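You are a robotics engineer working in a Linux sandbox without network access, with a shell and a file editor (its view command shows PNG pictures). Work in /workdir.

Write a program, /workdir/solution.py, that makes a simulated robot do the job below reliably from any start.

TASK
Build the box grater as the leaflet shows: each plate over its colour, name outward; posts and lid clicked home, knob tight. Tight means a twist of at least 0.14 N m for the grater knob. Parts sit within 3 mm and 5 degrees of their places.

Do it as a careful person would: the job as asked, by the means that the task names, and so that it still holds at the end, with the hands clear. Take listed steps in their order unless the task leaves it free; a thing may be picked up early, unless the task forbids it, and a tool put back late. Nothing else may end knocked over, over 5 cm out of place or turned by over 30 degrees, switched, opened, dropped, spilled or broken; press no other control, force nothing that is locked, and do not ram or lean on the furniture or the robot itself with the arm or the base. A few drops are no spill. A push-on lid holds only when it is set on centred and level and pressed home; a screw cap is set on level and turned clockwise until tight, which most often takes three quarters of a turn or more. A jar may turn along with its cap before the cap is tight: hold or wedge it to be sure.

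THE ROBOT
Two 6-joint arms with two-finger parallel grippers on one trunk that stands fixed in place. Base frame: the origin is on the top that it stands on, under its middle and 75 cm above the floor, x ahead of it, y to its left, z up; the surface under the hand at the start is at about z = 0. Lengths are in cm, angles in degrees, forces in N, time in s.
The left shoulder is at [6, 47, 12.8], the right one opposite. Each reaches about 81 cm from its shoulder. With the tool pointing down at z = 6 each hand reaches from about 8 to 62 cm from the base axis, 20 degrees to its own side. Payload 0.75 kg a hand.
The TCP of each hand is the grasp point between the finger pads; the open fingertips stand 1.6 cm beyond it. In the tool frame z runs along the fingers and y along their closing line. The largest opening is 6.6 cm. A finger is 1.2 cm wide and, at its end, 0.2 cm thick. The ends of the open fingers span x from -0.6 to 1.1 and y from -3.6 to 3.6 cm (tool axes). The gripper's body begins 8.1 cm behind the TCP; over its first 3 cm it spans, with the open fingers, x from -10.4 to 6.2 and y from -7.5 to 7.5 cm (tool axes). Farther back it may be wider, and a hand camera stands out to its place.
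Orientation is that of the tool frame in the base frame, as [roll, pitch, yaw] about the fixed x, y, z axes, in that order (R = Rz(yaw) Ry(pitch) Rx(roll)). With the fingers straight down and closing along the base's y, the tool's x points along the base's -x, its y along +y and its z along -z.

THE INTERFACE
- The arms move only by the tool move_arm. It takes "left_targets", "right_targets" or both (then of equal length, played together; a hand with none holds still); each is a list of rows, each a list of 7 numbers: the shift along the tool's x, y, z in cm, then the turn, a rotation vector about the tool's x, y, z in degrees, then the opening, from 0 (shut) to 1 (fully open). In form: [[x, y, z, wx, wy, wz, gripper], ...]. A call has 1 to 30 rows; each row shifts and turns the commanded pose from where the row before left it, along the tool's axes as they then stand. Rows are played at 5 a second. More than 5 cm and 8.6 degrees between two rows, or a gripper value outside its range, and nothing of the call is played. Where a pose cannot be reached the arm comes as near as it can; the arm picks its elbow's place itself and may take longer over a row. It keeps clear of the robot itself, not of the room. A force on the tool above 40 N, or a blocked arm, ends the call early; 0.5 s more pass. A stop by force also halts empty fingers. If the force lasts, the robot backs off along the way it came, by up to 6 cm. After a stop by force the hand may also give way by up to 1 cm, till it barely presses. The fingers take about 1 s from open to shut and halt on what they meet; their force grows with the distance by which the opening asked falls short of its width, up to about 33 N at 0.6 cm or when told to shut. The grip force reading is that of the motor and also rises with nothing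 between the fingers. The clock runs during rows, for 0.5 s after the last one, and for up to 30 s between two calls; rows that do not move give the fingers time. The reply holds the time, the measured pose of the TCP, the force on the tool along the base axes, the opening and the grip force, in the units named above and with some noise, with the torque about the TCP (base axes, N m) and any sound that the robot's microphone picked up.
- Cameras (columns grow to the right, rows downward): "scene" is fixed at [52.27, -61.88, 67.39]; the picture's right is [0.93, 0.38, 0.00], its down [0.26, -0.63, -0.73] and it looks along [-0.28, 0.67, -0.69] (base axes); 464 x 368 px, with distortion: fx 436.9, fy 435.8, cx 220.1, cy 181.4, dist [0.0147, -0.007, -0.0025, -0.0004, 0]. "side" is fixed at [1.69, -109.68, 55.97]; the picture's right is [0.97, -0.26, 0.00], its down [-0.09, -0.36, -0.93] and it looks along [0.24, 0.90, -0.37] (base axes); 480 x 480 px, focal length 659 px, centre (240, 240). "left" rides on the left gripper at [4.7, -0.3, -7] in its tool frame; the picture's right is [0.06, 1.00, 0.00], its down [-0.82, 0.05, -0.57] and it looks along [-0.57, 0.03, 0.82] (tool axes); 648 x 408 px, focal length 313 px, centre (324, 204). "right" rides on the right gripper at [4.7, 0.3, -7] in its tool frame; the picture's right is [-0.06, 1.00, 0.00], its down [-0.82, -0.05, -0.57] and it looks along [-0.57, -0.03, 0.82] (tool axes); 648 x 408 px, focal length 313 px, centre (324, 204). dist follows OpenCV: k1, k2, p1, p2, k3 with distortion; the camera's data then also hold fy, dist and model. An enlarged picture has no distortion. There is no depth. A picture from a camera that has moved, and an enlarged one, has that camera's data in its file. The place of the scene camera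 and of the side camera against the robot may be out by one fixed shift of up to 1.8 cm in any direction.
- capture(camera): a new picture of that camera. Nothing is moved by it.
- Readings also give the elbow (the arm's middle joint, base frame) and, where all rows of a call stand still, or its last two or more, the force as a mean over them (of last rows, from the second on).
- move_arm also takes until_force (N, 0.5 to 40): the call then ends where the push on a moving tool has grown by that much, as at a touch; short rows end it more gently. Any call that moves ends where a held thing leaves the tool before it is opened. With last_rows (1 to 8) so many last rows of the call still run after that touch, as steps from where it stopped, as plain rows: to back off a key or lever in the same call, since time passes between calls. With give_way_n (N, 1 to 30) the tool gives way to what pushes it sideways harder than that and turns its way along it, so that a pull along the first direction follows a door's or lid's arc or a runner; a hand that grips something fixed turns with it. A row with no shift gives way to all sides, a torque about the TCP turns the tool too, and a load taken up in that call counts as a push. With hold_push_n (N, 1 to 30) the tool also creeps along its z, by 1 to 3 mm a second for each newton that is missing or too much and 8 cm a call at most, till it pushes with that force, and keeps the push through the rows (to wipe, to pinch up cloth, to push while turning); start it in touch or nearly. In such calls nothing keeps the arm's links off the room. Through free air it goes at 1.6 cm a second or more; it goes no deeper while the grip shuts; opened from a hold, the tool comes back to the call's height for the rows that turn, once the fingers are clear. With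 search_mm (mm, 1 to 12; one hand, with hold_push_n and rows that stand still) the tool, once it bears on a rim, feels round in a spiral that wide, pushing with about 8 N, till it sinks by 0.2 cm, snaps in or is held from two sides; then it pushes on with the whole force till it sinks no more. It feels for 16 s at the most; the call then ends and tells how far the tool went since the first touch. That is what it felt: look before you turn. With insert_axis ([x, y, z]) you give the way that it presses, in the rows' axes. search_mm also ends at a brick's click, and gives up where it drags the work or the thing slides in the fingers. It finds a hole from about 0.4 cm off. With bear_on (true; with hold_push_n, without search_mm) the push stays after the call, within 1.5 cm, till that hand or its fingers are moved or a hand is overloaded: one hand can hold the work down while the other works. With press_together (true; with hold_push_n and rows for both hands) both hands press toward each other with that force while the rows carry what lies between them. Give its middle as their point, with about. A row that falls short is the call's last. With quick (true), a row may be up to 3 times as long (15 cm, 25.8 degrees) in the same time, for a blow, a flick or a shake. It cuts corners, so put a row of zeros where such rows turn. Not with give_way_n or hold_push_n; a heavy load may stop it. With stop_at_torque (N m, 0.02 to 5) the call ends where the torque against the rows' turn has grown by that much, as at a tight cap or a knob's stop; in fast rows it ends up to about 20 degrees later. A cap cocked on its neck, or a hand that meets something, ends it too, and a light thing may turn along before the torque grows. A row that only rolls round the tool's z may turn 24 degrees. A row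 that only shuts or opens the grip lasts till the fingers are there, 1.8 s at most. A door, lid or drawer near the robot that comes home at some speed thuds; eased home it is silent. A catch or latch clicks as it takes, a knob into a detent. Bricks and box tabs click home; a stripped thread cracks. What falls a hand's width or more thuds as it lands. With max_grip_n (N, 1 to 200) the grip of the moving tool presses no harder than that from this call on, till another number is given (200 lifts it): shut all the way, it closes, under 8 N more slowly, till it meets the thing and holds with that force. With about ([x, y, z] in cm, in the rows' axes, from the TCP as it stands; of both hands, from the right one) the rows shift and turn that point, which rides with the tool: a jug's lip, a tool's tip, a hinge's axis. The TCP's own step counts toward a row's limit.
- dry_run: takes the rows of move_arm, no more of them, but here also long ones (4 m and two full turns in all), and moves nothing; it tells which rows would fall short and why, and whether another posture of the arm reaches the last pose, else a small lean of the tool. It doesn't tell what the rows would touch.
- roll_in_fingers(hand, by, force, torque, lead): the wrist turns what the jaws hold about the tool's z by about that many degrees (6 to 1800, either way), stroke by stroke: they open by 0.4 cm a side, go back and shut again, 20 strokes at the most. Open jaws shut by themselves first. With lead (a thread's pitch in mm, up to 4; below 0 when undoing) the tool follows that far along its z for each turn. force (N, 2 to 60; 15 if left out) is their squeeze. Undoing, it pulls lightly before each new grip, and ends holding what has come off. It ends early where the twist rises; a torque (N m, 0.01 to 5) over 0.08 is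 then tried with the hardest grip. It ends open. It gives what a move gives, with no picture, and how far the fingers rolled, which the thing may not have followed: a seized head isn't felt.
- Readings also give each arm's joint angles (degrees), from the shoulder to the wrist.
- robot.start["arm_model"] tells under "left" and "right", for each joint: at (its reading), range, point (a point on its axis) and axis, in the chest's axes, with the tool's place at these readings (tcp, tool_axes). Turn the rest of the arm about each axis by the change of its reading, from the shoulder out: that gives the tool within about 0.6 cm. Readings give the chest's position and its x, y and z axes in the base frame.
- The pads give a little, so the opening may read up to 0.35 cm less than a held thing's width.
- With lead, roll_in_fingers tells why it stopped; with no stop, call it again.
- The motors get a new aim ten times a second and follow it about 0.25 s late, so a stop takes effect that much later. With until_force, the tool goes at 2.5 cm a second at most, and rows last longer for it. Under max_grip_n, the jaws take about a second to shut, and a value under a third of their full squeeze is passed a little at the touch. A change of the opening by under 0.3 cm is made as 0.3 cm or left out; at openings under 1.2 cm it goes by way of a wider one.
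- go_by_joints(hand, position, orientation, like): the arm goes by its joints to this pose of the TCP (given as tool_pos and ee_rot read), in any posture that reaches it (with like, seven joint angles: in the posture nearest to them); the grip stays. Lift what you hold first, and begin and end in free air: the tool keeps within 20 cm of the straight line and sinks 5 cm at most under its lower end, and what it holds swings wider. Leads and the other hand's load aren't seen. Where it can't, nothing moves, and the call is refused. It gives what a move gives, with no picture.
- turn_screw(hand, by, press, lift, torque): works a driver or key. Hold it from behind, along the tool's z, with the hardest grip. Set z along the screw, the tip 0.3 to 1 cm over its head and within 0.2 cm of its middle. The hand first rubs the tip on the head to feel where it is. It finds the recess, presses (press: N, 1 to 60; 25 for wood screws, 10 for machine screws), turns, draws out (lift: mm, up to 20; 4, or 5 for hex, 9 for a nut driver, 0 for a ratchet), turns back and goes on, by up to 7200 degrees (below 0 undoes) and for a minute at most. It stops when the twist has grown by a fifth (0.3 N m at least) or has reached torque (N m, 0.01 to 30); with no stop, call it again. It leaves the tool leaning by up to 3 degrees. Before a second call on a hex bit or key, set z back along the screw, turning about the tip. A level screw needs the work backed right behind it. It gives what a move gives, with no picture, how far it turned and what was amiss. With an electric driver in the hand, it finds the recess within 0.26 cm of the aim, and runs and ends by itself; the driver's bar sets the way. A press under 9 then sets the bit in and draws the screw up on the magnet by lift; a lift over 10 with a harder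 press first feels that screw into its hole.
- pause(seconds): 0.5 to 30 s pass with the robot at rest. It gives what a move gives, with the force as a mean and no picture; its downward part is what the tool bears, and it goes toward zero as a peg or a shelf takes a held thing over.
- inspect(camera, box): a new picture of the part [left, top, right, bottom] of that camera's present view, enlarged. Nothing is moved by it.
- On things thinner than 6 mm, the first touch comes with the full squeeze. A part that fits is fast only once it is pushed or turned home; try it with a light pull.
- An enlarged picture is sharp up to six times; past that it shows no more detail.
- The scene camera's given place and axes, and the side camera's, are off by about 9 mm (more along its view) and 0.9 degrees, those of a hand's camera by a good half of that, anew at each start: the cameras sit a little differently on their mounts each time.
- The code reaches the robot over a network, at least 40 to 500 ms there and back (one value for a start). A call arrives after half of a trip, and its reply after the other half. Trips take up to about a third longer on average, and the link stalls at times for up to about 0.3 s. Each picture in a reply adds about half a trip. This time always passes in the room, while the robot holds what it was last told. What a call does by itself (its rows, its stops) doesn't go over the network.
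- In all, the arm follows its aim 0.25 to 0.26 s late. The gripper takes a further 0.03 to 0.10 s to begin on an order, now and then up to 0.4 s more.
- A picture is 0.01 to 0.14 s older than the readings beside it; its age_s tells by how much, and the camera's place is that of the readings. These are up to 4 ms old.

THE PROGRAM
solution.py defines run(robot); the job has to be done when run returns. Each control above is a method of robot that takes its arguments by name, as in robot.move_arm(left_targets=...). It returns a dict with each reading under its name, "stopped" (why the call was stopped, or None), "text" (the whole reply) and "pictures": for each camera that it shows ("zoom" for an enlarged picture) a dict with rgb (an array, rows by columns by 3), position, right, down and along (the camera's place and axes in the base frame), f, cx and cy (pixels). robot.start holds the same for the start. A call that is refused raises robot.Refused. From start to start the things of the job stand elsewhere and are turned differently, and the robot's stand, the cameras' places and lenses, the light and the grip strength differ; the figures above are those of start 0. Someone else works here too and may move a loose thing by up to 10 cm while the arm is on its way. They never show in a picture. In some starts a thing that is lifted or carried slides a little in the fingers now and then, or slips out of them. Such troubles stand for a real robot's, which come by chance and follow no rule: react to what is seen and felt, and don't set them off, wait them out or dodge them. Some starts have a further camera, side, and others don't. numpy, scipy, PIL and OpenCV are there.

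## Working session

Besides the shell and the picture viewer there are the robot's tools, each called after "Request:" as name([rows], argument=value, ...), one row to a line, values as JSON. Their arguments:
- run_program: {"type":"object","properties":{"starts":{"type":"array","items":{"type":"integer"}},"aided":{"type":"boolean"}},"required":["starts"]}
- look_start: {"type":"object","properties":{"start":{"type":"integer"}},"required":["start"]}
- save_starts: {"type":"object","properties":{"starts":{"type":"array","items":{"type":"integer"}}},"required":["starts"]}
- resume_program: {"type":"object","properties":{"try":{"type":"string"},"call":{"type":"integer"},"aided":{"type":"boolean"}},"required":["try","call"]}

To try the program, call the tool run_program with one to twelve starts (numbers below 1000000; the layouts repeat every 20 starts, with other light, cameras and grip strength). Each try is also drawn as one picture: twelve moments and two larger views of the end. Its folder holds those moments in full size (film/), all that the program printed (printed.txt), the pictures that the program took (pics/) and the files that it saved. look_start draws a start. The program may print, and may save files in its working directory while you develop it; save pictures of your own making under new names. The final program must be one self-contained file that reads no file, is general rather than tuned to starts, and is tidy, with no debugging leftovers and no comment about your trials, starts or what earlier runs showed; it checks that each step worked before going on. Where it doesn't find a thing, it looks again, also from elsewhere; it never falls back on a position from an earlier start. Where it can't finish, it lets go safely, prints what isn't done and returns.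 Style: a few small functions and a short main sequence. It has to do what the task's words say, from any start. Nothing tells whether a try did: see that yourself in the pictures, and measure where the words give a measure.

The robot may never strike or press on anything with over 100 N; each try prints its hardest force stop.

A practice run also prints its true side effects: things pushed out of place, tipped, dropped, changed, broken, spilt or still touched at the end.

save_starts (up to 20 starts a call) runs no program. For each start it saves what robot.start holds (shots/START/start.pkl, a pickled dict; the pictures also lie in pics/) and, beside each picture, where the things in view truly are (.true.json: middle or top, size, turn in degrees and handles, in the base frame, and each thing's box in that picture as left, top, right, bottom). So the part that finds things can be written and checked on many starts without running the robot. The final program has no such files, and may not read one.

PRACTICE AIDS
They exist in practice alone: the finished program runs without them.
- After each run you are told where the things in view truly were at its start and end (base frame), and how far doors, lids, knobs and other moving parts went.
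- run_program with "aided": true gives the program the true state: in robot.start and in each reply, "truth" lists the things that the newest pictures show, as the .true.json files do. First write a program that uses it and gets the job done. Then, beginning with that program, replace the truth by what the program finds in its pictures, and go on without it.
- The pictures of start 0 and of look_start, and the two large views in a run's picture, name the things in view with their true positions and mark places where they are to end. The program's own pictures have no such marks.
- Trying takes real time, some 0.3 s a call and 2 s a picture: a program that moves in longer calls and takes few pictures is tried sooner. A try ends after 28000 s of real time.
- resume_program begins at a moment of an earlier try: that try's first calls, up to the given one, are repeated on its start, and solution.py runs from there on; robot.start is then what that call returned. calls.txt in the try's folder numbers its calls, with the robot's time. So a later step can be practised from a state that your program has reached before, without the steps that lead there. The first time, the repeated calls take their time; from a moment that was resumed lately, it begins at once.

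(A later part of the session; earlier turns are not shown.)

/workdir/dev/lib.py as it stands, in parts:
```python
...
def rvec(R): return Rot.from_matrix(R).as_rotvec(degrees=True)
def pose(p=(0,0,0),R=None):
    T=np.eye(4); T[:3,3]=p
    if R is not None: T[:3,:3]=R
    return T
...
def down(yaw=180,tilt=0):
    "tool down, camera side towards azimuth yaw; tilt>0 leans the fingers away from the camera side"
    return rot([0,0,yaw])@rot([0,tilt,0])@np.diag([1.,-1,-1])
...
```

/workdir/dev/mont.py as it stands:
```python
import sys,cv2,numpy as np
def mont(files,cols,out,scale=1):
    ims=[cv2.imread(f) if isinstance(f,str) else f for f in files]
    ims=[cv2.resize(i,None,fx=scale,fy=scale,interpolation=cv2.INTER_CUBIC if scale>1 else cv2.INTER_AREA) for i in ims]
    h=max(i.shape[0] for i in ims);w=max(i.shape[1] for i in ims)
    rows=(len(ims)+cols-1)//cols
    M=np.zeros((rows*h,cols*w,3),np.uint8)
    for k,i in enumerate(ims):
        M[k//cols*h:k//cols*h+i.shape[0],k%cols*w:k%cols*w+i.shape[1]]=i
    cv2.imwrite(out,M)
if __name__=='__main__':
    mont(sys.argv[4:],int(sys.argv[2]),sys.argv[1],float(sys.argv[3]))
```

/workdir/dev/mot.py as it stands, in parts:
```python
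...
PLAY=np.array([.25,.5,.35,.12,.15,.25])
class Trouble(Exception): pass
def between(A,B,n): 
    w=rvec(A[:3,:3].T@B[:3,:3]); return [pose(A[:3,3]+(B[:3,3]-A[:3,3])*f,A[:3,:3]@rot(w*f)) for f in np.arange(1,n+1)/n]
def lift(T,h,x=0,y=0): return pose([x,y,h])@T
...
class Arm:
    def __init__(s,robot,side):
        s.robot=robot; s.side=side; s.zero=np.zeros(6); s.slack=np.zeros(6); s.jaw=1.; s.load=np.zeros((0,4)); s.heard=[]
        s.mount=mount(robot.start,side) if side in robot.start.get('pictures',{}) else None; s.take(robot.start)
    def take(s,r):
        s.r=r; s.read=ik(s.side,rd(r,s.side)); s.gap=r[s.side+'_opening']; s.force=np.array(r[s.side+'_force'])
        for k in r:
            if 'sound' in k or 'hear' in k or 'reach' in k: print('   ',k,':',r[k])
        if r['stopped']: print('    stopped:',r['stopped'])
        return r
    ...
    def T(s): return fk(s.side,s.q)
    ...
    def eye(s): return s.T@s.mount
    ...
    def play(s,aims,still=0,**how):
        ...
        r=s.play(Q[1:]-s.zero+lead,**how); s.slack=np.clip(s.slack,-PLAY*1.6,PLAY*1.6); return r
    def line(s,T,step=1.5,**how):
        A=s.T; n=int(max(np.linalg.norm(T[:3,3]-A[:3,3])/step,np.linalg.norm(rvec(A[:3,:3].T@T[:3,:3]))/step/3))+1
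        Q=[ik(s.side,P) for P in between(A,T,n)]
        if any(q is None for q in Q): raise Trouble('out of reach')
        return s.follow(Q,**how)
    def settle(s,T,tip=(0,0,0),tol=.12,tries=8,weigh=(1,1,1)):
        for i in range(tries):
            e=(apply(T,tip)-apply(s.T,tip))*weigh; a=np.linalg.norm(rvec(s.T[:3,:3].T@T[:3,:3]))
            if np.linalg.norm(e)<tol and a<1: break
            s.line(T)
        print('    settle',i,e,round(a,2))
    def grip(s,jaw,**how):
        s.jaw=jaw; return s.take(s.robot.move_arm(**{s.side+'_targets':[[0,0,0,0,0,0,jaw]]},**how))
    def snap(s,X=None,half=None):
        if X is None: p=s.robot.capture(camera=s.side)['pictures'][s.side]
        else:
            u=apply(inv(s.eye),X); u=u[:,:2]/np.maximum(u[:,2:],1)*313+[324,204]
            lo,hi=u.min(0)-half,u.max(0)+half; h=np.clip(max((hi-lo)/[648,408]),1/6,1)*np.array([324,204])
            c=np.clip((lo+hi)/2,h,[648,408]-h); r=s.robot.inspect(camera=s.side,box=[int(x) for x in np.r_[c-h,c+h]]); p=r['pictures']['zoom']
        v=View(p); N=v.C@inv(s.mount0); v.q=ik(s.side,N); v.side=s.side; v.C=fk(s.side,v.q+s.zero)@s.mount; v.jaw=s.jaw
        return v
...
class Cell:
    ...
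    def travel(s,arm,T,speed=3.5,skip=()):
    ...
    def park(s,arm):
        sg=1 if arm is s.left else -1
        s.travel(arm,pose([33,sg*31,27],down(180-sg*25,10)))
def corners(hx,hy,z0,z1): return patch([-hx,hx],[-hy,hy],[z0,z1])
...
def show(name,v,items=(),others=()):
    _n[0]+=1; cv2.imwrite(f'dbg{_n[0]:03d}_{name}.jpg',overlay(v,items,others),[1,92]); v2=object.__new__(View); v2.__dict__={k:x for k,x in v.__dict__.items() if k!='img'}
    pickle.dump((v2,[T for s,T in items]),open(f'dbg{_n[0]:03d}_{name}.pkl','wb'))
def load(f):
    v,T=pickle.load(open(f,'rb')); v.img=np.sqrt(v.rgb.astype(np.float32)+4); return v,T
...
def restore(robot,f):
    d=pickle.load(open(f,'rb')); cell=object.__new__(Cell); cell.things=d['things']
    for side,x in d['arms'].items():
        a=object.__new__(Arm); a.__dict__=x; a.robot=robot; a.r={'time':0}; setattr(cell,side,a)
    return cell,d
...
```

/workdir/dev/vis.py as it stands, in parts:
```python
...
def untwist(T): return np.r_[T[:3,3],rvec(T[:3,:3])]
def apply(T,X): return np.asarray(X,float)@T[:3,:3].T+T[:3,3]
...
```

View /workdir/dev/m1.png

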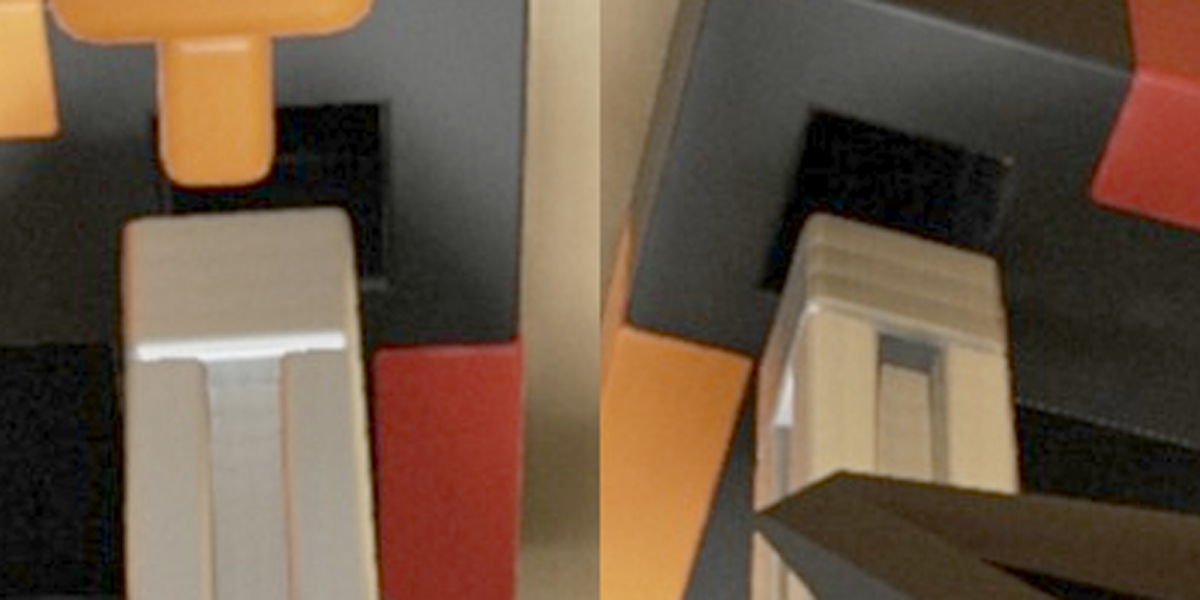

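```bash
cd /workdir; cat > solution.py <<'E'
import sys; sys.path.insert(0,'/workdir/dev')
from mot import *
def rep(a,tag): print(tag,'t',a.r['time'],'T',a.T[:3,3],'F',a.force,'gap',a.gap,'gf',a.r.get(a.side+'_gripper_force'))
def brief(r): print([l for l in r['text'].split('\n') if not l.startswith(('left_','right_','chest','time','left joints','right joints'))])
def run(robot):
    cell,d=restore(robot,'/workdir/runs/011_start1/s2.pkl'); L,R=cell.left,cell.right; B=d['B']; H=d['H']
    S=B@pose([-4.5,-4.5,3]); A=lift(S,.3,.2,.15)@inv(H)
    L.line(A); L.settle(A); rep(L,'above'); print('foot',untwist(inv(S)@L.T@H))
    ax=[float(x) for x in L.T[:3,:3].T@[0,0,-1]]
    r=L.play([],still=3,hold_push_n=20,search_mm=4,insert_axis=ax); brief(r); rep(L,'pushed'); print('foot',untwist(inv(S)@L.T@H))
    show('obs',R.snap(apply(S,corners(3,3,-1,4)),10))
    r=L.play([],still=10,hold_push_n=30,insert_axis=ax); brief(r); rep(L,'pushed'); print('foot',untwist(inv(S)@L.T@H))
    show('obs',R.snap(apply(S,corners(3,3,-1,4)),10))
E
```

```text
(no output)
```

Request:
resume_program(try="011_start1", call=58)

```text
start 1: the program ran to its end; ended at 130 s after 12 calls; force stops 0; side effects: gr post0 is still touched; gr post0 does not stay where it was left; picture: runs/012_start1/film.png
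truly, at the start (base frame, cm): grater base middle [31.0, -12.0, 1.5], turned -90.0 degrees; coarse grating plate middle [38.5, -30.5, 7.3], turned -92.0 degrees; medium grating plate middle [26.5, -30.0, 7.3], turned -92.0 degrees; fine grating plate middle [44.5, -30.8, 7.3], turned -92.0 degrees; zest grating plate middle [32.5, -30.3, 7.3], turned -92.0 degrees; grooved post middle [43.0, 17.1, 8.8], turned -90.0 degrees; grooved post middle [43.0, 12.1, 8.8], turned -90.0 degrees; grooved post middle [43.0, 7.1, 8.8], turned -90.0 degrees; grooved post middle [43.0, 2.1, 8.8], turned -90.0 degrees; grater lid middle [31.3, 15.0, 3.0], turned -171.0 degrees; grater knob middle [43.7, 29.5, 1.9], turned -2.0 degrees; grater frame board middle [34.5, 9.6, 1.4], turned -90.0 degrees; grater plate board middle [35.6, -34.4, 1.4], turned -92.0 degrees; grater leaflet middle [61.6, -14.1, 13.3], turned -89.0 degrees; checked towel middle [64.1, 35.4, 1.9], its own corners [[60.2, 45.6, 0.1], [54.9, 36.1, 0.1], [71.9, 30.1, 1.0], [72.2, 33.5, 0.1]], 22% lying open
truly, at the end (base frame, cm): grater base middle [31.0, -12.0, 1.5], turned -90.0 degrees; coarse grating plate middle [38.5, -30.5, 7.3], turned -92.0 degrees; medium grating plate middle [26.5, -30.0, 7.3], turned -92.0 degrees; fine grating plate middle [44.5, -30.8, 7.3], turned -92.0 degrees; zest grating plate middle [32.5, -30.3, 7.3], turned -92.0 degrees; grooved post middle [26.6, -19.7, 10.6], turned -89.0 degrees; grooved post middle [43.0, 12.1, 8.8], turned -90.0 degrees; grooved post middle [43.0, 7.1, 8.8], turned -90.0 degrees; grooved post middle [43.0, 2.1, 8.8], turned -90.0 degrees; grater lid middle [31.3, 15.0, 3.0], turned -171.0 degrees; grater knob middle [43.7, 29.5, 1.9], turned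 -2.0 degrees; grater plate board middle [35.6, -34.4, 1.4], turned -92.0 degrees; grater frame board middle [34.5, 9.6, 1.4], turned -90.0 degrees; grater leaflet middle [61.6, -14.1, 13.3], turned -89.0 degrees
    settle 7 [0.02 0.04 0.03] 0.2
above t 107.9 T [ 26.73 -16.54   8.83] F [-0.6 -0.7  0.7] gap 1.71 gf 25.8
foot [ 0.19  0.12  0.27  0.07 -0.17 -0.07]
['the left tool went since the first touch: [0.09, -0.4, -0.27]']
pushed t 126.4 T [ 26.88 -17.18   8.21] F [ 0.6 -8.   9.1] gap 1.71 gf 26.4
foot [ 0.33 -0.77 -0.35 -2.51 -0.09 -1.14]
[]
pushed t 129.6 T [ 26.72 -18.34   7.64] F [-4.8  1.1 23.9] gap 1.71 gf 25.6
foot [ 0.31 -2.31 -0.88 -6.4  -1.57 -1.22]
```

```bash
cd /workdir; R=runs/012_start1; python3 dev/mont.py dev/m1.png 2 1 $R/dbg*.jpg
```

```text
(no output)
```

View /workdir/dev/m1.png

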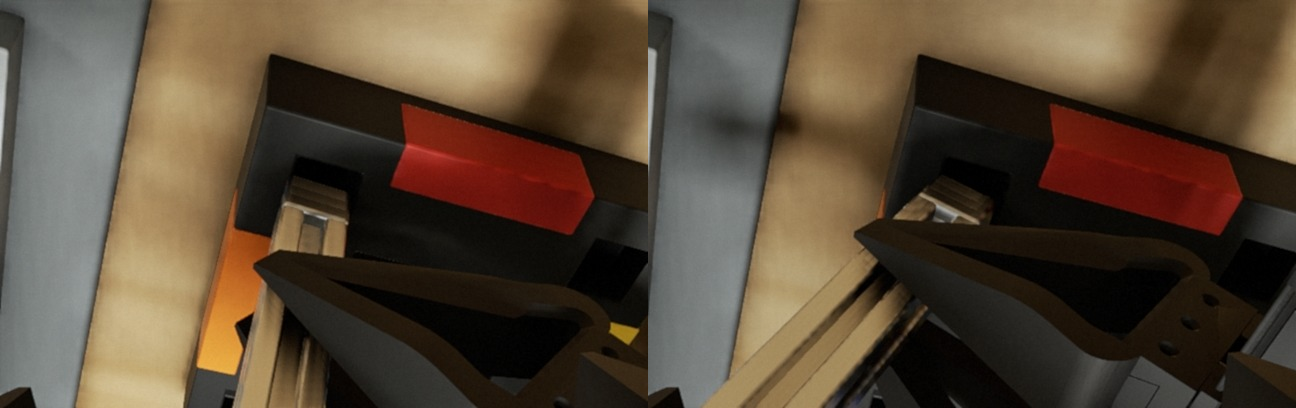

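```bash
cd /workdir; cat >> dev/mot.py <<'E'
STIFF=np.array([43,265,227,10.4,37.1,10.4])
def jac(side,q,tip=(0,0,0)):
    T=fk(side,q); P=[fk(side,q+d) for d in np.eye(6)*.01]
    return np.array([np.r_[apply(p,tip)-apply(T,tip),rvec(p[:3,:3]@T[:3,:3].T)]*100 for p in P]).T
def give(side,q,F,tip=(0,0,0)):
    "how far the motors' aims must lie beyond the joints for the tool to push with F"
    return np.degrees(np.degrees(jac(side,q,tip)[:3].T@F)/100/STIFF)
def rep(a,tag): print(tag,'t',a.r['time'],'T',a.T[:3,3],'F',a.force,'gap',a.gap,'gf',a.r.get(a.side+'_gripper_force'))
def brief(r): print([l for l in r['text'].split('\n') if not l.startswith(('left_','right_','chest','time','left joints','right joints'))])
def tau(a):
    J=jac(a.side,a.read); F=np.array(a.r.get(a.side+'_mean force',a.force)); return np.degrees(J[:3].T@F)/100+J[3:].T@a.r[a.side+'_torque']
E
cat > solution.py <<'E'
import sys; sys.path.insert(0,'/workdir/dev')
from mot import *
def run(robot):
    cell,d=restore(robot,'/workdir/runs/011_start1/s2.pkl'); L,R=cell.left,cell.right; B=d['B']; H=d['H']
    cell.park(R); R.grip(0); log=[]
    for P in (pose([14,-20,1.4],down(215,35)),pose([18,-16,1.6],down(270,25))):
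        cell.travel(R,lift(P,3)); R.line(lift(P,-.3),step=.5); q0=R.read.copy(); prev=R.slack+R.read
        for F in ([0,0,-4],[0,0,-10],[0,0,-20],[5,0,-20],[-5,0,-20],[0,5,-20],[0,-5,-20],[0,0,-20],[0,0,-20],[0,0,-10],[0,0,0]):
            aim=q0+give('right',q0,np.array(F,float),[0,0,1.6]); R.play([prev+(aim-prev)*f for f in (.33,.67,1)],still=3); prev=aim
            print(F,R.r['right_mean force'],'move',(R.T[:3,3]-fk('right',q0+R.zero)[:3,3]),'slack',R.slack,'tau',tau(R)); log.append((R.slack,tau(R)))
        R.line(lift(P,3)); print('back',untwist(inv(lift(P,3))@R.T))
    pickle.dump(log,open('log.pkl','wb'))
E
```

```text
(no output)
```

Request:
resume_program(try="011_start1", call=58)

```text
start 1: the program crashed; ended at 105 s after 2 calls; force stops 0; side effects: gr post0 is still touched; picture: runs/013_start1/film.png
truly, at the start (base frame, cm): grater base middle [31.0, -12.0, 1.5], turned -90.0 degrees; coarse grating plate middle [38.5, -30.5, 7.3], turned -92.0 degrees; medium grating plate middle [26.5, -30.0, 7.3], turned -92.0 degrees; fine grating plate middle [44.5, -30.8, 7.3], turned -92.0 degrees; zest grating plate middle [32.5, -30.3, 7.3], turned -92.0 degrees; grooved post middle [43.0, 17.1, 8.8], turned -90.0 degrees; grooved post middle [43.0, 12.1, 8.8], turned -90.0 degrees; grooved post middle [43.0, 7.1, 8.8], turned -90.0 degrees; grooved post middle [43.0, 2.1, 8.8], turned -90.0 degrees; grater lid middle [31.3, 15.0, 3.0], turned -171.0 degrees; grater knob middle [43.7, 29.5, 1.9], turned -2.0 degrees; grater frame board middle [34.5, 9.6, 1.4], turned -90.0 degrees; grater plate board middle [35.6, -34.4, 1.4], turned -92.0 degrees; grater leaflet middle [61.6, -14.1, 13.3], turned -89.0 degrees;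 checked towel middle [64.1, 35.4, 1.9], its own corners [[60.2, 45.6, 0.1], [54.9, 36.1, 0.1], [71.9, 30.1, 1.0], [72.2, 33.5, 0.1]], 22% lying open
truly, at the end (base frame, cm): grater base middle [31.0, -12.0, 1.5], turned -90.0 degrees; coarse grating plate middle [38.5, -30.5, 7.3], turned -92.0 degrees; medium grating plate middle [26.5, -30.0, 7.3], turned -92.0 degrees; fine grating plate middle [44.5, -30.8, 7.3], turned -92.0 degrees; zest grating plate middle [32.5, -30.3, 7.3], turned -92.0 degrees; grooved post middle [26.6, -16.5, 12.0], turned -90.0 degrees; grooved post middle [43.0, 12.1, 8.8], turned -90.0 degrees; grooved post middle [43.0, 7.1, 8.8], turned -90.0 degrees; grooved post middle [43.0, 2.1, 8.8], turned -90.0 degrees; grater lid middle [31.3, 15.0, 3.0], turned -171.0 degrees; grater knob middle [43.7, 29.5, 1.9], turned -2.0 degrees; grater plate board middle [35.6, -34.4, 1.4], turned -92.0 degrees; grater frame board middle [34.5, 9.6, 1.4], turned -90.0 degrees; grater leaflet middle [61.6, -14.1, 13.3], turned -89.0 degrees
Traceback (most recent call last):
  File "solution.py", line 7, in run
    cell.travel(R,lift(P,3)); R.line(lift(P,-.3),step=.5); q0=R.read.copy(); prev=R.slack+R.read
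    ~~~~~~~~~~~^^^^^^^^^^^^^
  File "/workdir/dev/mot.py", line 85, in travel
    if slack_of(arm.side,b)<0: raise Trouble('out of reach')
                               ^^^^^^^^^^^^^^^^^^^^^^^^^^^^^
mot.Trouble: out of reach
```

```bash
cd /workdir; sed -i 's/(pose(\[14,-20,1.4\],down(215,35)),pose(\[18,-16,1.6\],down(270,25)))/(pose([47,-44,2.2],down(185,30)),pose([44,-44,2.4],down(130,25)))/' solution.py; python3 - <<'E'
import sys; sys.path.insert(0,'/workdir/dev')
from mot import *
for P in (pose([47,-44,2.2],down(185,30)),pose([44,-44,2.4],down(130,25))): print(ik('right',P))
E
```

```text
[  3.92   9.22 127.83   2.4   12.97  -3.27]
[ 16.21  11.81 121.14 -35.25  42.07  91.74]
```

Request:
resume_program(try="011_start1", call=58)

```text
start 1: the program ran to its end; ended at 162 s after 30 calls; force stops 0; side effects: gr post0 is still touched; picture: runs/014_start1/film.png
truly, at the start (base frame, cm): grater base middle [31.0, -12.0, 1.5], turned -90.0 degrees; coarse grating plate middle [38.5, -30.5, 7.3], turned -92.0 degrees; medium grating plate middle [26.5, -30.0, 7.3], turned -92.0 degrees; fine grating plate middle [44.5, -30.8, 7.3], turned -92.0 degrees; zest grating plate middle [32.5, -30.3, 7.3], turned -92.0 degrees; grooved post middle [43.0, 17.1, 8.8], turned -90.0 degrees; grooved post middle [43.0, 12.1, 8.8], turned -90.0 degrees; grooved post middle [43.0, 7.1, 8.8], turned -90.0 degrees; grooved post middle [43.0, 2.1, 8.8], turned -90.0 degrees; grater lid middle [31.3, 15.0, 3.0], turned -171.0 degrees; grater knob middle [43.7, 29.5, 1.9], turned -2.0 degrees; grater frame board middle [34.5, 9.6, 1.4], turned -90.0 degrees; grater plate board middle [35.6, -34.4, 1.4], turned -92.0 degrees; grater leaflet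 middle [61.6, -14.1, 13.3], turned -89.0 degrees; checked towel middle [64.1, 35.4, 1.9], its own corners [[60.2, 45.6, 0.1], [54.9, 36.1, 0.1], [71.9, 30.1, 1.0], [72.2, 33.5, 0.1]], 22% lying open
truly, at the end (base frame, cm): grater base middle [31.0, -12.0, 1.5], turned -90.0 degrees; coarse grating plate middle [38.4, -30.5, 7.3], turned -92.0 degrees; medium grating plate middle [26.4, -30.0, 7.3], turned -92.0 degrees; fine grating plate middle [45.1, -30.7, 7.3], turned -92.0 degrees; zest grating plate middle [32.4, -30.2, 7.3], turned -92.0 degrees; grooved post middle [26.7, -16.5, 11.8], turned -90.0 degrees; grooved post middle [43.0, 12.1, 8.8], turned -90.0 degrees; grooved post middle [43.0, 7.1, 8.8], turned -90.0 degrees; grooved post middle [43.0, 2.1, 8.8], turned -90.0 degrees; grater lid middle [31.3, 15.0, 3.0], turned -171.0 degrees; grater knob middle [43.7, 29.5, 1.9], turned -2.0 degrees; grater plate board middle [35.6, -34.3, 1.4], turned -92.0 degrees; grater frame board middle [34.5, 9.6, 1.4], turned -90.0 degrees; salt mill middle [69.0, -65.0, 9.0], turned -90.0 degrees; grater leaflet middle [61.6, -14.1, 13.3], turned -89.0 degrees; pepper mill middle [67.5, -72.0, 9.0], turned -90.0 degrees
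 slack [ 2.7   1.7   1.97  2.    2.54 -1.05] tau [ -3.62 -10.08  -8.64  -0.54  -3.22  -0.15]
[0, -5, -20] [3.76, 9.52, 22.41] move [-0.01  0.03 -0.02] slack [-3.08  1.71  2.08  0.74  2.26 -1.35] tau [  3.67 -10.08  -8.99   0.76  -3.25   0.21]
[0, 0, -20] [5.5, 0.17, 23.15] move [-0.02  0.   -0.02] slack [-0.19  1.7   2.08  1.49  2.24 -1.2 ] tau [ -0.08 -10.26  -9.41   0.03  -3.4   -0.04]
[0, 0, -20] [5.61, 0.66, 23.34] move [-0.04  0.   -0.02] slack [-0.16  1.71  2.06  1.23  2.25 -1.  ] tau [  0.08 -10.4   -9.58   0.11  -3.48   0.01]
[0, 0, -10] [-2.69, -0.52, 19.49] move [-0.04  0.02 -0.02] slack [-0.21  0.82  1.19  1.72  0.74 -1.23] tau [-0.1  -7.6  -4.78  0.02 -1.31 -0.01]
[0, 0, 0] [-2.08, 1.02, 6.8] move [0.1  0.04 0.01] slack [-0.33 -0.12  0.24  2.7  -0.11 -2.48] tau [ 0.45 -2.44 -1.15  0.11 -0.16  0.04]
back [ 0.62  0.01  0.6   0.37  0.84 -0.3 ]
[0, 0, -4] [-3.6, -1.28, 12.72] move [-0.   -0.01 -0.  ] slack [ 0.18  0.39  0.25  0.88  0.15 -0.14] tau [-0.34 -4.08 -1.5  -0.62  0.95 -0.14]
[0, 0, -10] [-3.41, -4.36, 17.73] move [-0.01 -0.05 -0.  ] slack [ 0.6   0.9   0.86  1.64  0.12 -0.73] tau [-1.47 -6.18 -2.84 -1.25  1.02 -0.07]
[0, 0, -20] [1.69, -5.86, 28.84] move [-0.02 -0.13 -0.03] slack [ 1.45  1.84  1.71  2.7   0.41 -0.3 ] tau [ -2.16 -10.63  -7.31  -2.38   0.39  -0.17]
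[5, 0, -20] [-8.7, -3.85, 29.4] move [ 0.01 -0.09 -0.03] slack [ 0.98  1.69  1.08  1.25 -0.82 -0.36] tau [-1.28 -9.55 -3.45 -1.19  2.11 -0.08]
[-5, 0, -20] [11.5, -7.7, 24.41] move [-0.03 -0.15 -0.04] slack [ 2.09  2.04  2.35  3.62  1.79 -0.44] tau [ -3.04 -10.38 -10.16  -3.06  -1.49  -0.11]
[0, 5, -20] [2.75, -15.53, 29.59] move [-0.05 -0.13 -0.04] slack [ 4.54  1.93  1.72  3.8  -0.51 -0.36] tau [ -5.92 -10.57  -6.83  -3.51   1.46  -0.18]
[0, -5, -20] [4.72, 7.26, 22.62] move [-0.02 -0.06 -0.03] slack [-1.29  1.87  1.8   0.15  1.45 -0.14] tau [ 2.46 -9.02 -8.17 -0.55 -1.66  0.13]
[0, 0, -20] [1.35, -5.56, 26.04] move [-0.04 -0.07 -0.04] slack [ 1.47  1.89  1.67  2.41  0.52 -0.08] tau [-2.04 -9.73 -6.66 -2.14  0.25 -0.11]
[0, 0, -20] [1.19, -5.53, 25.86] move [-0.04 -0.07 -0.04] slack [ 1.46  1.87  1.7   2.41  0.47 -0.18] tau [-2.02 -9.6  -6.51 -2.14  0.33 -0.13]
[0, 0, -10] [-1.78, -2.48, 17.93] move [-0.03 -0.01 -0.02] slack [ 0.75  1.02  0.78  1.07  0.4  -0.36] tau [-0.88 -6.25 -3.47 -1.04  0.68 -0.06]
[0, 0, 0] [-5.07, -0.74, 5.81] move [0.12 0.07 0.02] slack [ 0.11  0.01  0.09 -0.28  0.35 -0.4 ] tau [-0.15 -1.62  0.5   0.09  0.87  0.03]
back [0.32 0.05 0.45 0.05 0.22 0.27]
```

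```bash
cd /workdir; head -8 runs/014_start1/printed.txt; python3 - <<'E'
import sys; sys.path.insert(0,'/workdir/dev')
from mot import *
L=np.array(pickle.load(open('runs/014_start1/log.pkl','rb')))
for part in (L[:11],L[11:]):
  for j in range(6):
    p=np.polyfit(part[:,0,j],-part[:,1,j],1); print(j+1,np.degrees(p[0]).round(0),p[1].round(2),np.std(np.polyval(p,part[:,0,j])+part[:,1,j]).round(2))
E
```

```text
[0, 0, -4] [-4.3, -0.22, 10.46] move [0.02 0.01 0.  ] slack [-0.14  0.33  0.38  1.1   0.63 -0.93] tau [ 0.04 -3.98 -1.65  0.01 -0.42 -0.01]
[0, 0, -10] [-0.53, 0.23, 15.32] move [ 0.02  0.   -0.01] slack [-0.19  0.85  0.93  1.53  1.5  -1.51] tau [ 0.08 -6.4  -4.65  0.05 -1.58  0.  ]
[0, 0, -20] [4.33, 0.6, 20.49] move [ 0.02 -0.   -0.02] slack [-0.11  1.68  1.95  0.83  2.69 -0.82] tau [ 0.12 -9.32 -8.42  0.06 -3.2  -0.03]
[5, 0, -20] [-3.57, -0.36, 26.83] move [ 0.01  0.02 -0.03] slack [-0.45  1.57  1.36  1.74  1.42 -1.52] tau [ -0.06 -10.49  -6.65   0.04  -1.86   0.  ]
[-5, 0, -20] [11.85, 0.16, 21.35] move [ 0.01  0.01 -0.02] slack [ 0.07  1.82  2.46  0.86  4.1  -0.37] tau [ -0.28 -10.65 -11.82   0.05  -4.81  -0.03]
[0, 5, -20] [3.96, -8.6, 23.2] move [-0.02  0.   -0.02] slack [ 2.7   1.7   1.97  2.    2.54 -1.05] tau [ -3.62 -10.08  -8.64  -0.54  -3.22  -0.15]
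[0, -5, -20] [3.76, 9.52, 22.41] move [-0.01  0.03 -0.02] slack [-3.08  1.71  2.08  0.74  2.26 -1.35] tau [  3.67 -10.08  -8.99   0.76  -3.25   0.21]
[0, 0, -20] [5.5, 0.17, 23.15] move [-0.02  0.   -0.02] slack [-0.19  1.7   2.08  1.49  2.24 -1.2 ] tau [ -0.08 -10.26  -9.41   0.03  -3.4   -0.04]
1 72.0 0.21 0.17
2 242.0 3.06 0.51
3 261.0 -0.02 0.4
4 13.0 -0.39 0.25
5 69.0 0.21 0.35
6 3.0 0.06 0.08
1 80.0 -0.03 0.31
2 241.0 2.06 0.48
3 253.0 -0.5 0.53
4 48.0 0.13 0.16
5 85.0 -1.03 0.25
6 -1.0 0.07 0.09
```

```bash
cd /workdir; sed -i 's/^STIFF=.*/STIFF=np.array([75,245,255,48,75,25])/' dev/mot.py
python3 - <<'E'
import re
s=open('/workdir/dev/mot.py').read()
s=s.replace("""    def line(s,T,step=1.5,**how):""","""    def guide(s,steps,tip=(0,0,0),**how):
        "steps: (pose, force at the tip, rows); the motors lead the joints so that the tool pushes with that force"
        Q=[s.q]; F=[s.push]; A=s.T
        for T,f,n in steps:
            Q+=[ik(s.side,P) for P in between(A,T,n)]; F+=list(np.linspace(F[-1],f,n+1)[1:]); A=T
        if any(q is None for q in Q): raise Trouble('out of reach')
        lead=PLAY*np.clip(np.diff(Q,axis=0)/.05,-1,1); s.push=F[-1]
        return s.play(np.array([q+give(s.side,q,f,tip) for q,f in zip(Q[1:],F[1:])])-s.zero+lead,**how)
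    def line(s,T,step=1.5,**how):""")
s=s.replace("s.heard=[]","s.heard=[]; s.push=np.zeros(3)")
s=s.replace("a.r={'time':0};","a.r={'time':0}; a.__dict__.setdefault('push',np.zeros(3));")
open('/workdir/dev/mot.py','w').write(s)
E
cat > solution.py <<'E'
import sys; sys.path.insert(0,'/workdir/dev')
from mot import *
def run(robot):
    cell,d=restore(robot,'/workdir/runs/011_start1/s2.pkl'); L,R=cell.left,cell.right; B=d['B']; H=d['H']
    S0=B@pose([-4.5,-4.5,3]); c=np.array([.9,-.9,0]); u=np.sign(c); tip=apply(H,c)
    def at(S,gap,z,a): return S@pose(c+u*(.05-gap)+[0,0,z],rot([-u[1]*a,u[0]*a,0]))@pose(-c)@inv(H)
    for off in ((0,0),(.15,.15),(-.15,.15),(-.15,-.15),(.15,-.15)):
        S=S0@pose([*off,0]); Z=np.zeros(3)
        L.line(at(S,.3,.4,7)); L.settle(at(S,.3,.4,7),tip); 
        L.guide([(at(S,.3,-.25,7),Z,4)],tip); print(off,'dip',apply(inv(S0)@L.T,tip)-c,L.force)
        L.guide([(at(S,0,-.35,7),u*1.2,4)],tip); print(' slid',apply(inv(S0)@L.T,tip)-c,L.force)
        if off==(0,0): show('obs',R.snap(apply(S,corners(3,3,-1,4)),10))
        L.guide([(at(S,0,-.7,2),u*1+[0,0,-1],4),(at(S,0.05,-1.2,0),[0,0,-1],4)],tip); print(' in',untwist(inv(S0)@L.T@H),L.force)
        show('obs',R.snap(apply(S,corners(3,3,-1,4)),10))
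        L.guide([(lift(L.T,.2),Z,2),(lift(L.T,2),Z,5)],tip)
E
```

```text
(no output)
```

Request:
resume_program(try="011_start1", call=58)

```text
start 1: the program ran to its end; ended at 182 s after 63 calls; force stops 0; side effects: gr post0 is still touched; picture: runs/015_start1/film.png
truly, at the start (base frame, cm): grater base middle [31.0, -12.0, 1.5], turned -90.0 degrees; coarse grating plate middle [38.5, -30.5, 7.3], turned -92.0 degrees; medium grating plate middle [26.5, -30.0, 7.3], turned -92.0 degrees; fine grating plate middle [44.5, -30.8, 7.3], turned -92.0 degrees; zest grating plate middle [32.5, -30.3, 7.3], turned -92.0 degrees; grooved post middle [43.0, 17.1, 8.8], turned -90.0 degrees; grooved post middle [43.0, 12.1, 8.8], turned -90.0 degrees; grooved post middle [43.0, 7.1, 8.8], turned -90.0 degrees; grooved post middle [43.0, 2.1, 8.8], turned -90.0 degrees; grater lid middle [31.3, 15.0, 3.0], turned -171.0 degrees; grater knob middle [43.7, 29.5, 1.9], turned -2.0 degrees; grater frame board middle [34.5, 9.6, 1.4], turned -90.0 degrees; grater plate board middle [35.6, -34.4, 1.4], turned -92.0 degrees; grater leaflet middle [61.6, -14.1, 13.3], turned -89.0 degrees; checked towel middle [64.1, 35.4, 1.9], its own corners [[60.2, 45.6, 0.1], [54.9, 36.1, 0.1], [71.9, 30.1, 1.0], [72.2, 33.5, 0.1]], 22% lying open
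truly, at the end (base frame, cm): grater base middle [30.8, -11.8, 1.5], turned -90.0 degrees; coarse grating plate middle [38.5, -30.5, 7.3], turned -92.0 degrees; medium grating plate middle [26.5, -30.0, 7.3], turned -92.0 degrees; fine grating plate middle [44.5, -30.8, 7.3], turned -92.0 degrees; zest grating plate middle [32.5, -30.3, 7.3], turned -92.0 degrees; grooved post middle [27.1, -16.8, 12.2], turned -89.0 degrees; grooved post middle [43.0, 12.1, 8.8], turned -90.0 degrees; grooved post middle [43.0, 7.1, 8.8], turned -90.0 degrees; grooved post middle [43.0, 2.1, 8.8], turned -90.0 degrees; grater lid middle [31.3, 15.0, 3.0], turned -171.0 degrees; grater knob middle [43.7, 29.5, 1.9], turned -2.0 degrees; grater plate board middle [35.6, -34.4, 1.4], turned -92.0 degrees; grater frame board middle [34.5, 9.6, 1.4], turned -90.0 degrees; grater leaflet middle [61.6, -14.1, 13.3], turned -89.0 degrees
    settle 7 [0.1  0.04 0.18] 0.17
(0, 0) dip [-0.24  0.11 -0.43] [ 3.2 -6.2  1.6]
 slid [-0.13 -0.06 -0.74] [-7.4 13.2  0.1]
 in [-0.03 -0.25 -1.49 -0.08  0.08 -0.07] [  4.7 -11.1   0.1]
    settle 7 [-0.03 -0.1   0.43] 0.45
(0.15, 0.15) dip [-0.06  0.32 -0.01] [ 1.3 -2.4  1.9]
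 slid [0.49 0.1  0.14] [-5.7 11.3 -1.6]
 in [ 0.73 -0.03 -0.02 -1.   -0.38  0.35] [ 5.1 -6.3  4.3]
    settle 7 [ 0.06  0.02 -0.31] 0.32
(-0.15, 0.15) dip [-0.34  0.16  0.05] [ 0.6 -0.8  1.7]
 slid [ 0.38  0.1  -0.08] [-6.3 11.8 -1. ]
 in [ 0.52 -0.17 -0.03 -1.13 -0.57  0.58] [ 4.6 -4.6  4.6]
    settle 0 [ 0.   -0.04 -0.11] 0.38
(-0.15, -0.15) dip [-0.26 -0.09  0.15] [-5.6 11.3 -0.4]
 slid [ 0.26 -0.31 -0.03] [-6.1 12.  -1. ]
 in [ 0.44 -0.53 -0.02 -0.93 -0.19  0.71] [ 4.1 -5.7  4.8]
    settle 7 [ 0.17 -0.19  0.6 ] 0.49
(0.15, -0.15) dip [-0.23 -0.01 -0.16] [ 3.6 -4.2  4.7]
 slid [ 0.45 -0.1  -0.1 ] [-5.3 12.5 -0.7]
 in [ 0.61 -0.35 -0.03 -1.12 -0.37  0.64] [ 4.3 -6.9  5.3]
```

```bash
cd /workdir; R=runs/015_start1; python3 dev/mont.py dev/m1.png 3 .7 $R/dbg*.jpg
```

```text
(no output)
```

View /workdir/dev/m1.png

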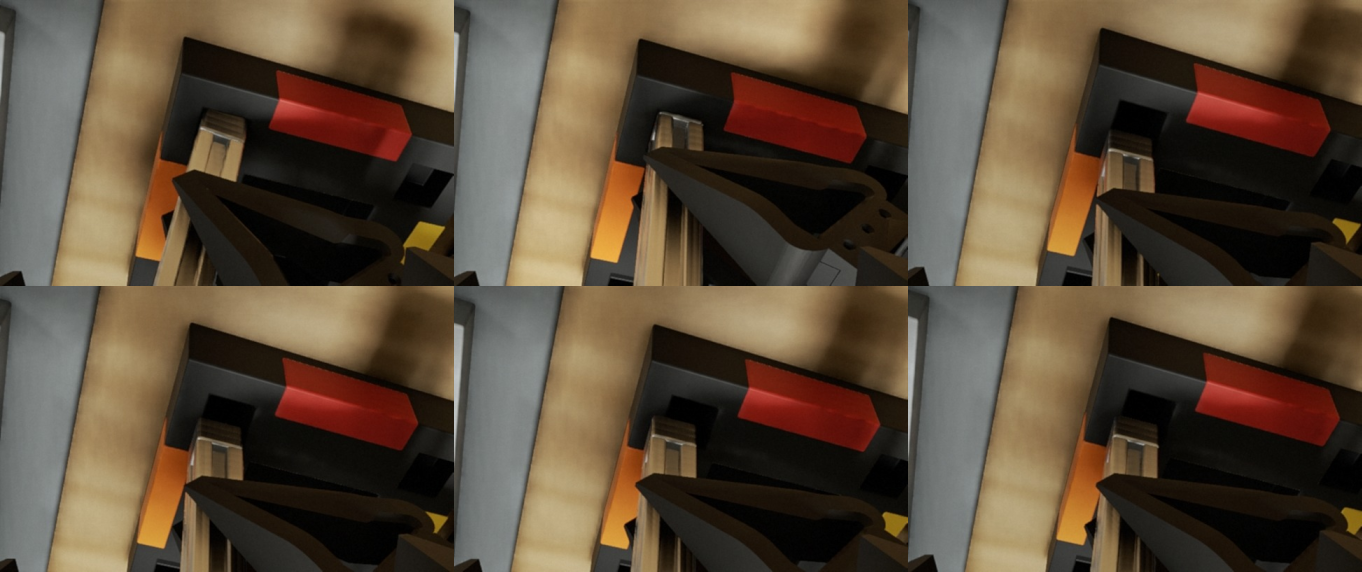

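```bash
cd /workdir; cat > solution.py <<'E'
import sys; sys.path.insert(0,'/workdir/dev')
from mot import *
def run(robot):
    cell,d=restore(robot,'/workdir/runs/011_start1/s2.pkl'); L,R=cell.left,cell.right; B=d['B']; H=d['H']
    L.line(lift(L.T,4)); log=[]; aim=L.read+L.slack
    for j,step in ((0,.04),(1,.06),(2,.06),(4,.08)):
        for s in [1]*20+[-1]*26+[1]*6:
            aim=aim+np.eye(6)[j]*s*step; L.play([aim]); log.append(np.r_[aim,L.read,tau(L)])
    np.save('log.npy',log)
E
```

```text
(no output)
```

Request:
resume_program(try="011_start1", call=58)

```text
start 1: the program ran to its end; ended at 311 s after 209 calls; force stops 0; side effects: gr post0 is still touched; picture: runs/016_start1/film.png
truly, at the start (base frame, cm): grater base middle [31.0, -12.0, 1.5], turned -90.0 degrees; coarse grating plate middle [38.5, -30.5, 7.3], turned -92.0 degrees; medium grating plate middle [26.5, -30.0, 7.3], turned -92.0 degrees; fine grating plate middle [44.5, -30.8, 7.3], turned -92.0 degrees; zest grating plate middle [32.5, -30.3, 7.3], turned -92.0 degrees; grooved post middle [43.0, 17.1, 8.8], turned -90.0 degrees; grooved post middle [43.0, 12.1, 8.8], turned -90.0 degrees; grooved post middle [43.0, 7.1, 8.8], turned -90.0 degrees; grooved post middle [43.0, 2.1, 8.8], turned -90.0 degrees; grater lid middle [31.3, 15.0, 3.0], turned -171.0 degrees; grater knob middle [43.7, 29.5, 1.9], turned -2.0 degrees; grater frame board middle [34.5, 9.6, 1.4], turned -90.0 degrees; grater plate board middle [35.6, -34.4, 1.4], turned -92.0 degrees; grater leaflet middle [61.6, -14.1, 13.3], turned -89.0 degrees; checked towel middle [64.1, 35.4, 1.9], its own corners [[60.2, 45.6, 0.1], [54.9, 36.1, 0.1], [71.9, 30.1, 1.0], [72.2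, 33.5, 0.1]], 22% lying open
truly, at the end (base frame, cm): grater base middle [31.0, -12.0, 1.5], turned -90.0 degrees; coarse grating plate middle [38.5, -30.5, 7.3], turned -92.0 degrees; medium grating plate middle [26.5, -30.0, 7.3], turned -92.0 degrees; fine grating plate middle [44.5, -30.8, 7.3], turned -92.0 degrees; zest grating plate middle [32.5, -30.3, 7.3], turned -92.0 degrees; grooved post middle [26.5, -16.7, 16.6], turned -89.0 degrees; grooved post middle [43.0, 12.1, 8.8], turned -90.0 degrees; grooved post middle [43.0, 7.1, 8.8], turned -90.0 degrees; grooved post middle [43.0, 2.1, 8.8], turned -90.0 degrees; grater lid middle [31.3, 15.0, 3.0], turned -171.0 degrees; grater knob middle [43.7, 29.5, 1.9], turned -2.0 degrees; grater plate board middle [35.6, -34.4, 1.4], turned -92.0 degrees; grater frame board middle [34.5, 9.6, 1.4], turned -90.0 degrees; grater leaflet middle [61.6, -14.1, 13.3], turned -89.0 degrees
```

```bash
cd /workdir; cat > dev/plot.py <<'E'
import numpy as np, cv2
COL=[(200,0,0),(0,0,220),(0,150,0),(0,140,255),(160,0,160),(120,120,0),(0,0,0)]
def panel(series,title='',w=700,h=260):
    im=np.full((h,w,3),255,np.uint8); lo=min(np.min(s) for s in series); hi=max(np.max(s) for s in series)+1e-6
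    for k,s in enumerate(series):
        P=np.c_[40+np.arange(len(s))*(w-50)/max(len(s)-1,1),h-10-(np.array(s)-lo)/(hi-lo)*(h-30)].astype(np.int32); cv2.polylines(im,[P],False,COL[k%7],1,cv2.LINE_AA)
        for p in P: cv2.circle(im,tuple(p),2,COL[k%7],-1)
    for v in np.linspace(lo,hi,5): cv2.putText(im,f'{v:.2f}',(0,int(h-10-(v-lo)/(hi-lo)*(h-30))),0,.35,(0,0,0))
    cv2.putText(im,title,(60,14),0,.5,(0,0,0)); return im
E
python3 - <<'E'
import sys; sys.path.insert(0,'/workdir/dev')
from plot import *; from mont import mont
L=np.load('runs/016_start1/log.npy').reshape(4,52,18); ims=[]
for k,j in enumerate((0,1,2,4)):
    z=L[k,0,j]; ims.append(panel([L[k,:,j]-z,L[k,:,6+j]-z,L[k,:,6+j]-z-L[k,:,12+j]/np.radians([75,245,255,48,75,25][j])],f'J{j+1} aim, read, read+tau/K'))
    ims.append(panel([L[k,:,6+i]-L[k,:,i] for i in range(6) if i!=j],'others read-aim'))
mont(ims,2,'dev/m1.png')
E
```

```text
(no output)
```

View /workdir/dev/m1.png

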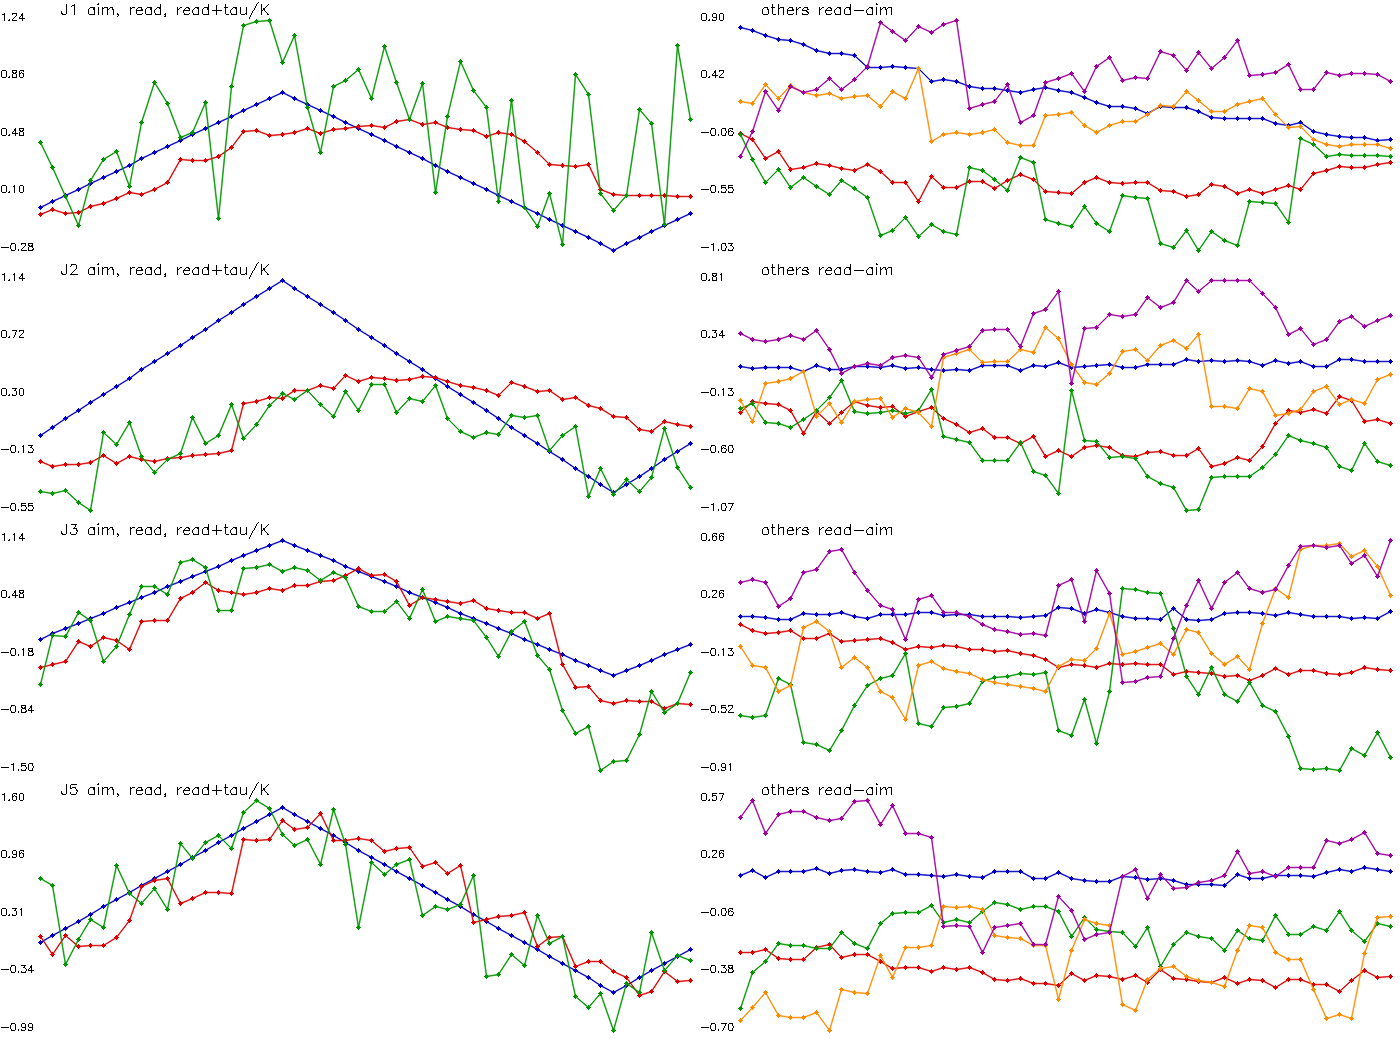

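```bash
cd /workdir; python3 - <<'E'
import sys; sys.path.insert(0,'/workdir/dev')
from plot import *; from mont import mont; from mot import *
L=np.load('runs/016_start1/log.npy'); print(L[0,:12])
A=np.array([fk('left',q) for q in L[:,:6]]); R=np.array([fk('left',q) for q in L[:,6:12]]); 
K=np.radians([75,245,255,48,75,25]); M=np.array([fk('left',q-t/K) for q,t in zip(L[:,6:12],L[:,12:])])
ims=[]
for i in range(3): ims.append(panel([A[:,i,3],R[:,i,3]],'xyz'[i],1400,200))
ims.append(panel(np.array([rvec(r[:3,:3]@a[:3,:3].T) for a,r in zip(A,R)]).T,'rot',1400,200))
mont(ims,1,'dev/m1.png')
E
```

```text
[ 67.05  38.09  63.74  30.9   34.93 -43.5   67.01  38.92  63.68  30.84  35.15 -43.75]
```

View /workdir/dev/m1.png

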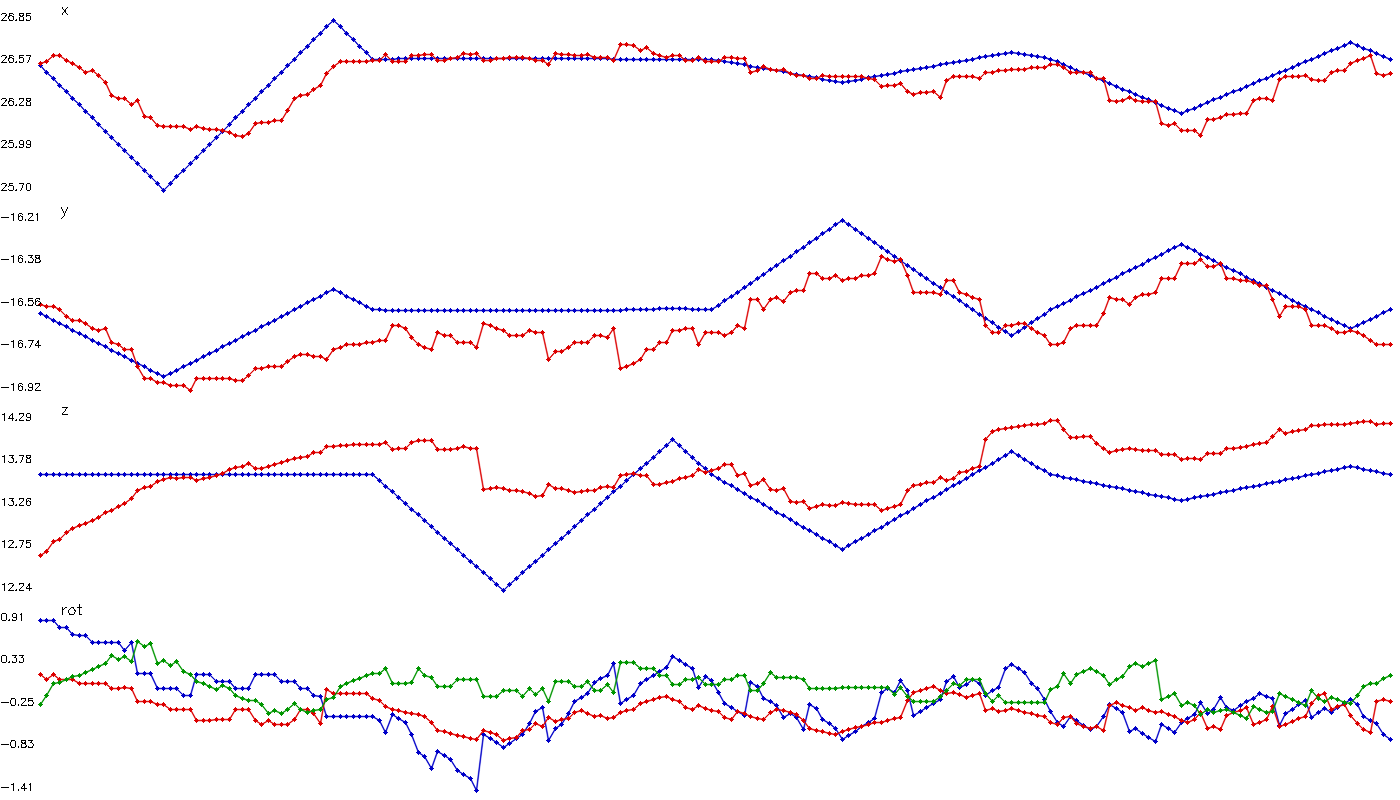

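```bash
cd /workdir; cat > solution.py <<'E'
import sys; sys.path.insert(0,'/workdir/dev')
from mot import *
def run(robot):
    cell,d=restore(robot,'/workdir/runs/011_start1/s2.pkl'); L,R=cell.left,cell.right; B=d['B']; H=d['H']
    L.line(lift(L.T,4)); log=[]; 
    def do(rows):
        L.take(robot.move_arm(left_targets=rows)); log.append(np.r_[L.read,tau(L)])
    z=[0]*7
    for i in range(15): do([z]*3)
    for i in range(15): do([[.001,0,0,0,0,0,0],z,z,z])
    for i in range(15): do([[0,.5,0,0,0,0,0],[0,-.5,0,0,0,0,0],z,z,z])
    for i in range(15): do([[1,1,0,0,0,0,0],[-2,-2,0,0,0,0,0],[1.6,1.6,0,0,0,0,0],[-1,-1,0,0,0,0,0],[.6,.6,0,0,0,0,0],[-.2,-.2,0,0,0,0,0],z,z,z])
    p,o=L.r['left_tool_pos'],L.r['left_ee_rot']
    for i in range(15):
        r=L.take(robot.go_by_joints(hand='left',position=list(np.add(p,[.3,0,0])),orientation=o)); log.append(np.r_[L.read,tau(L)])
    brief(r); print(p,r['time'])
    for i in range(10): L.take(robot.pause(seconds=2)); log.append(np.r_[L.read,tau(L)])
    np.save('log.npy',log)
E
```

```text
(no output)
```

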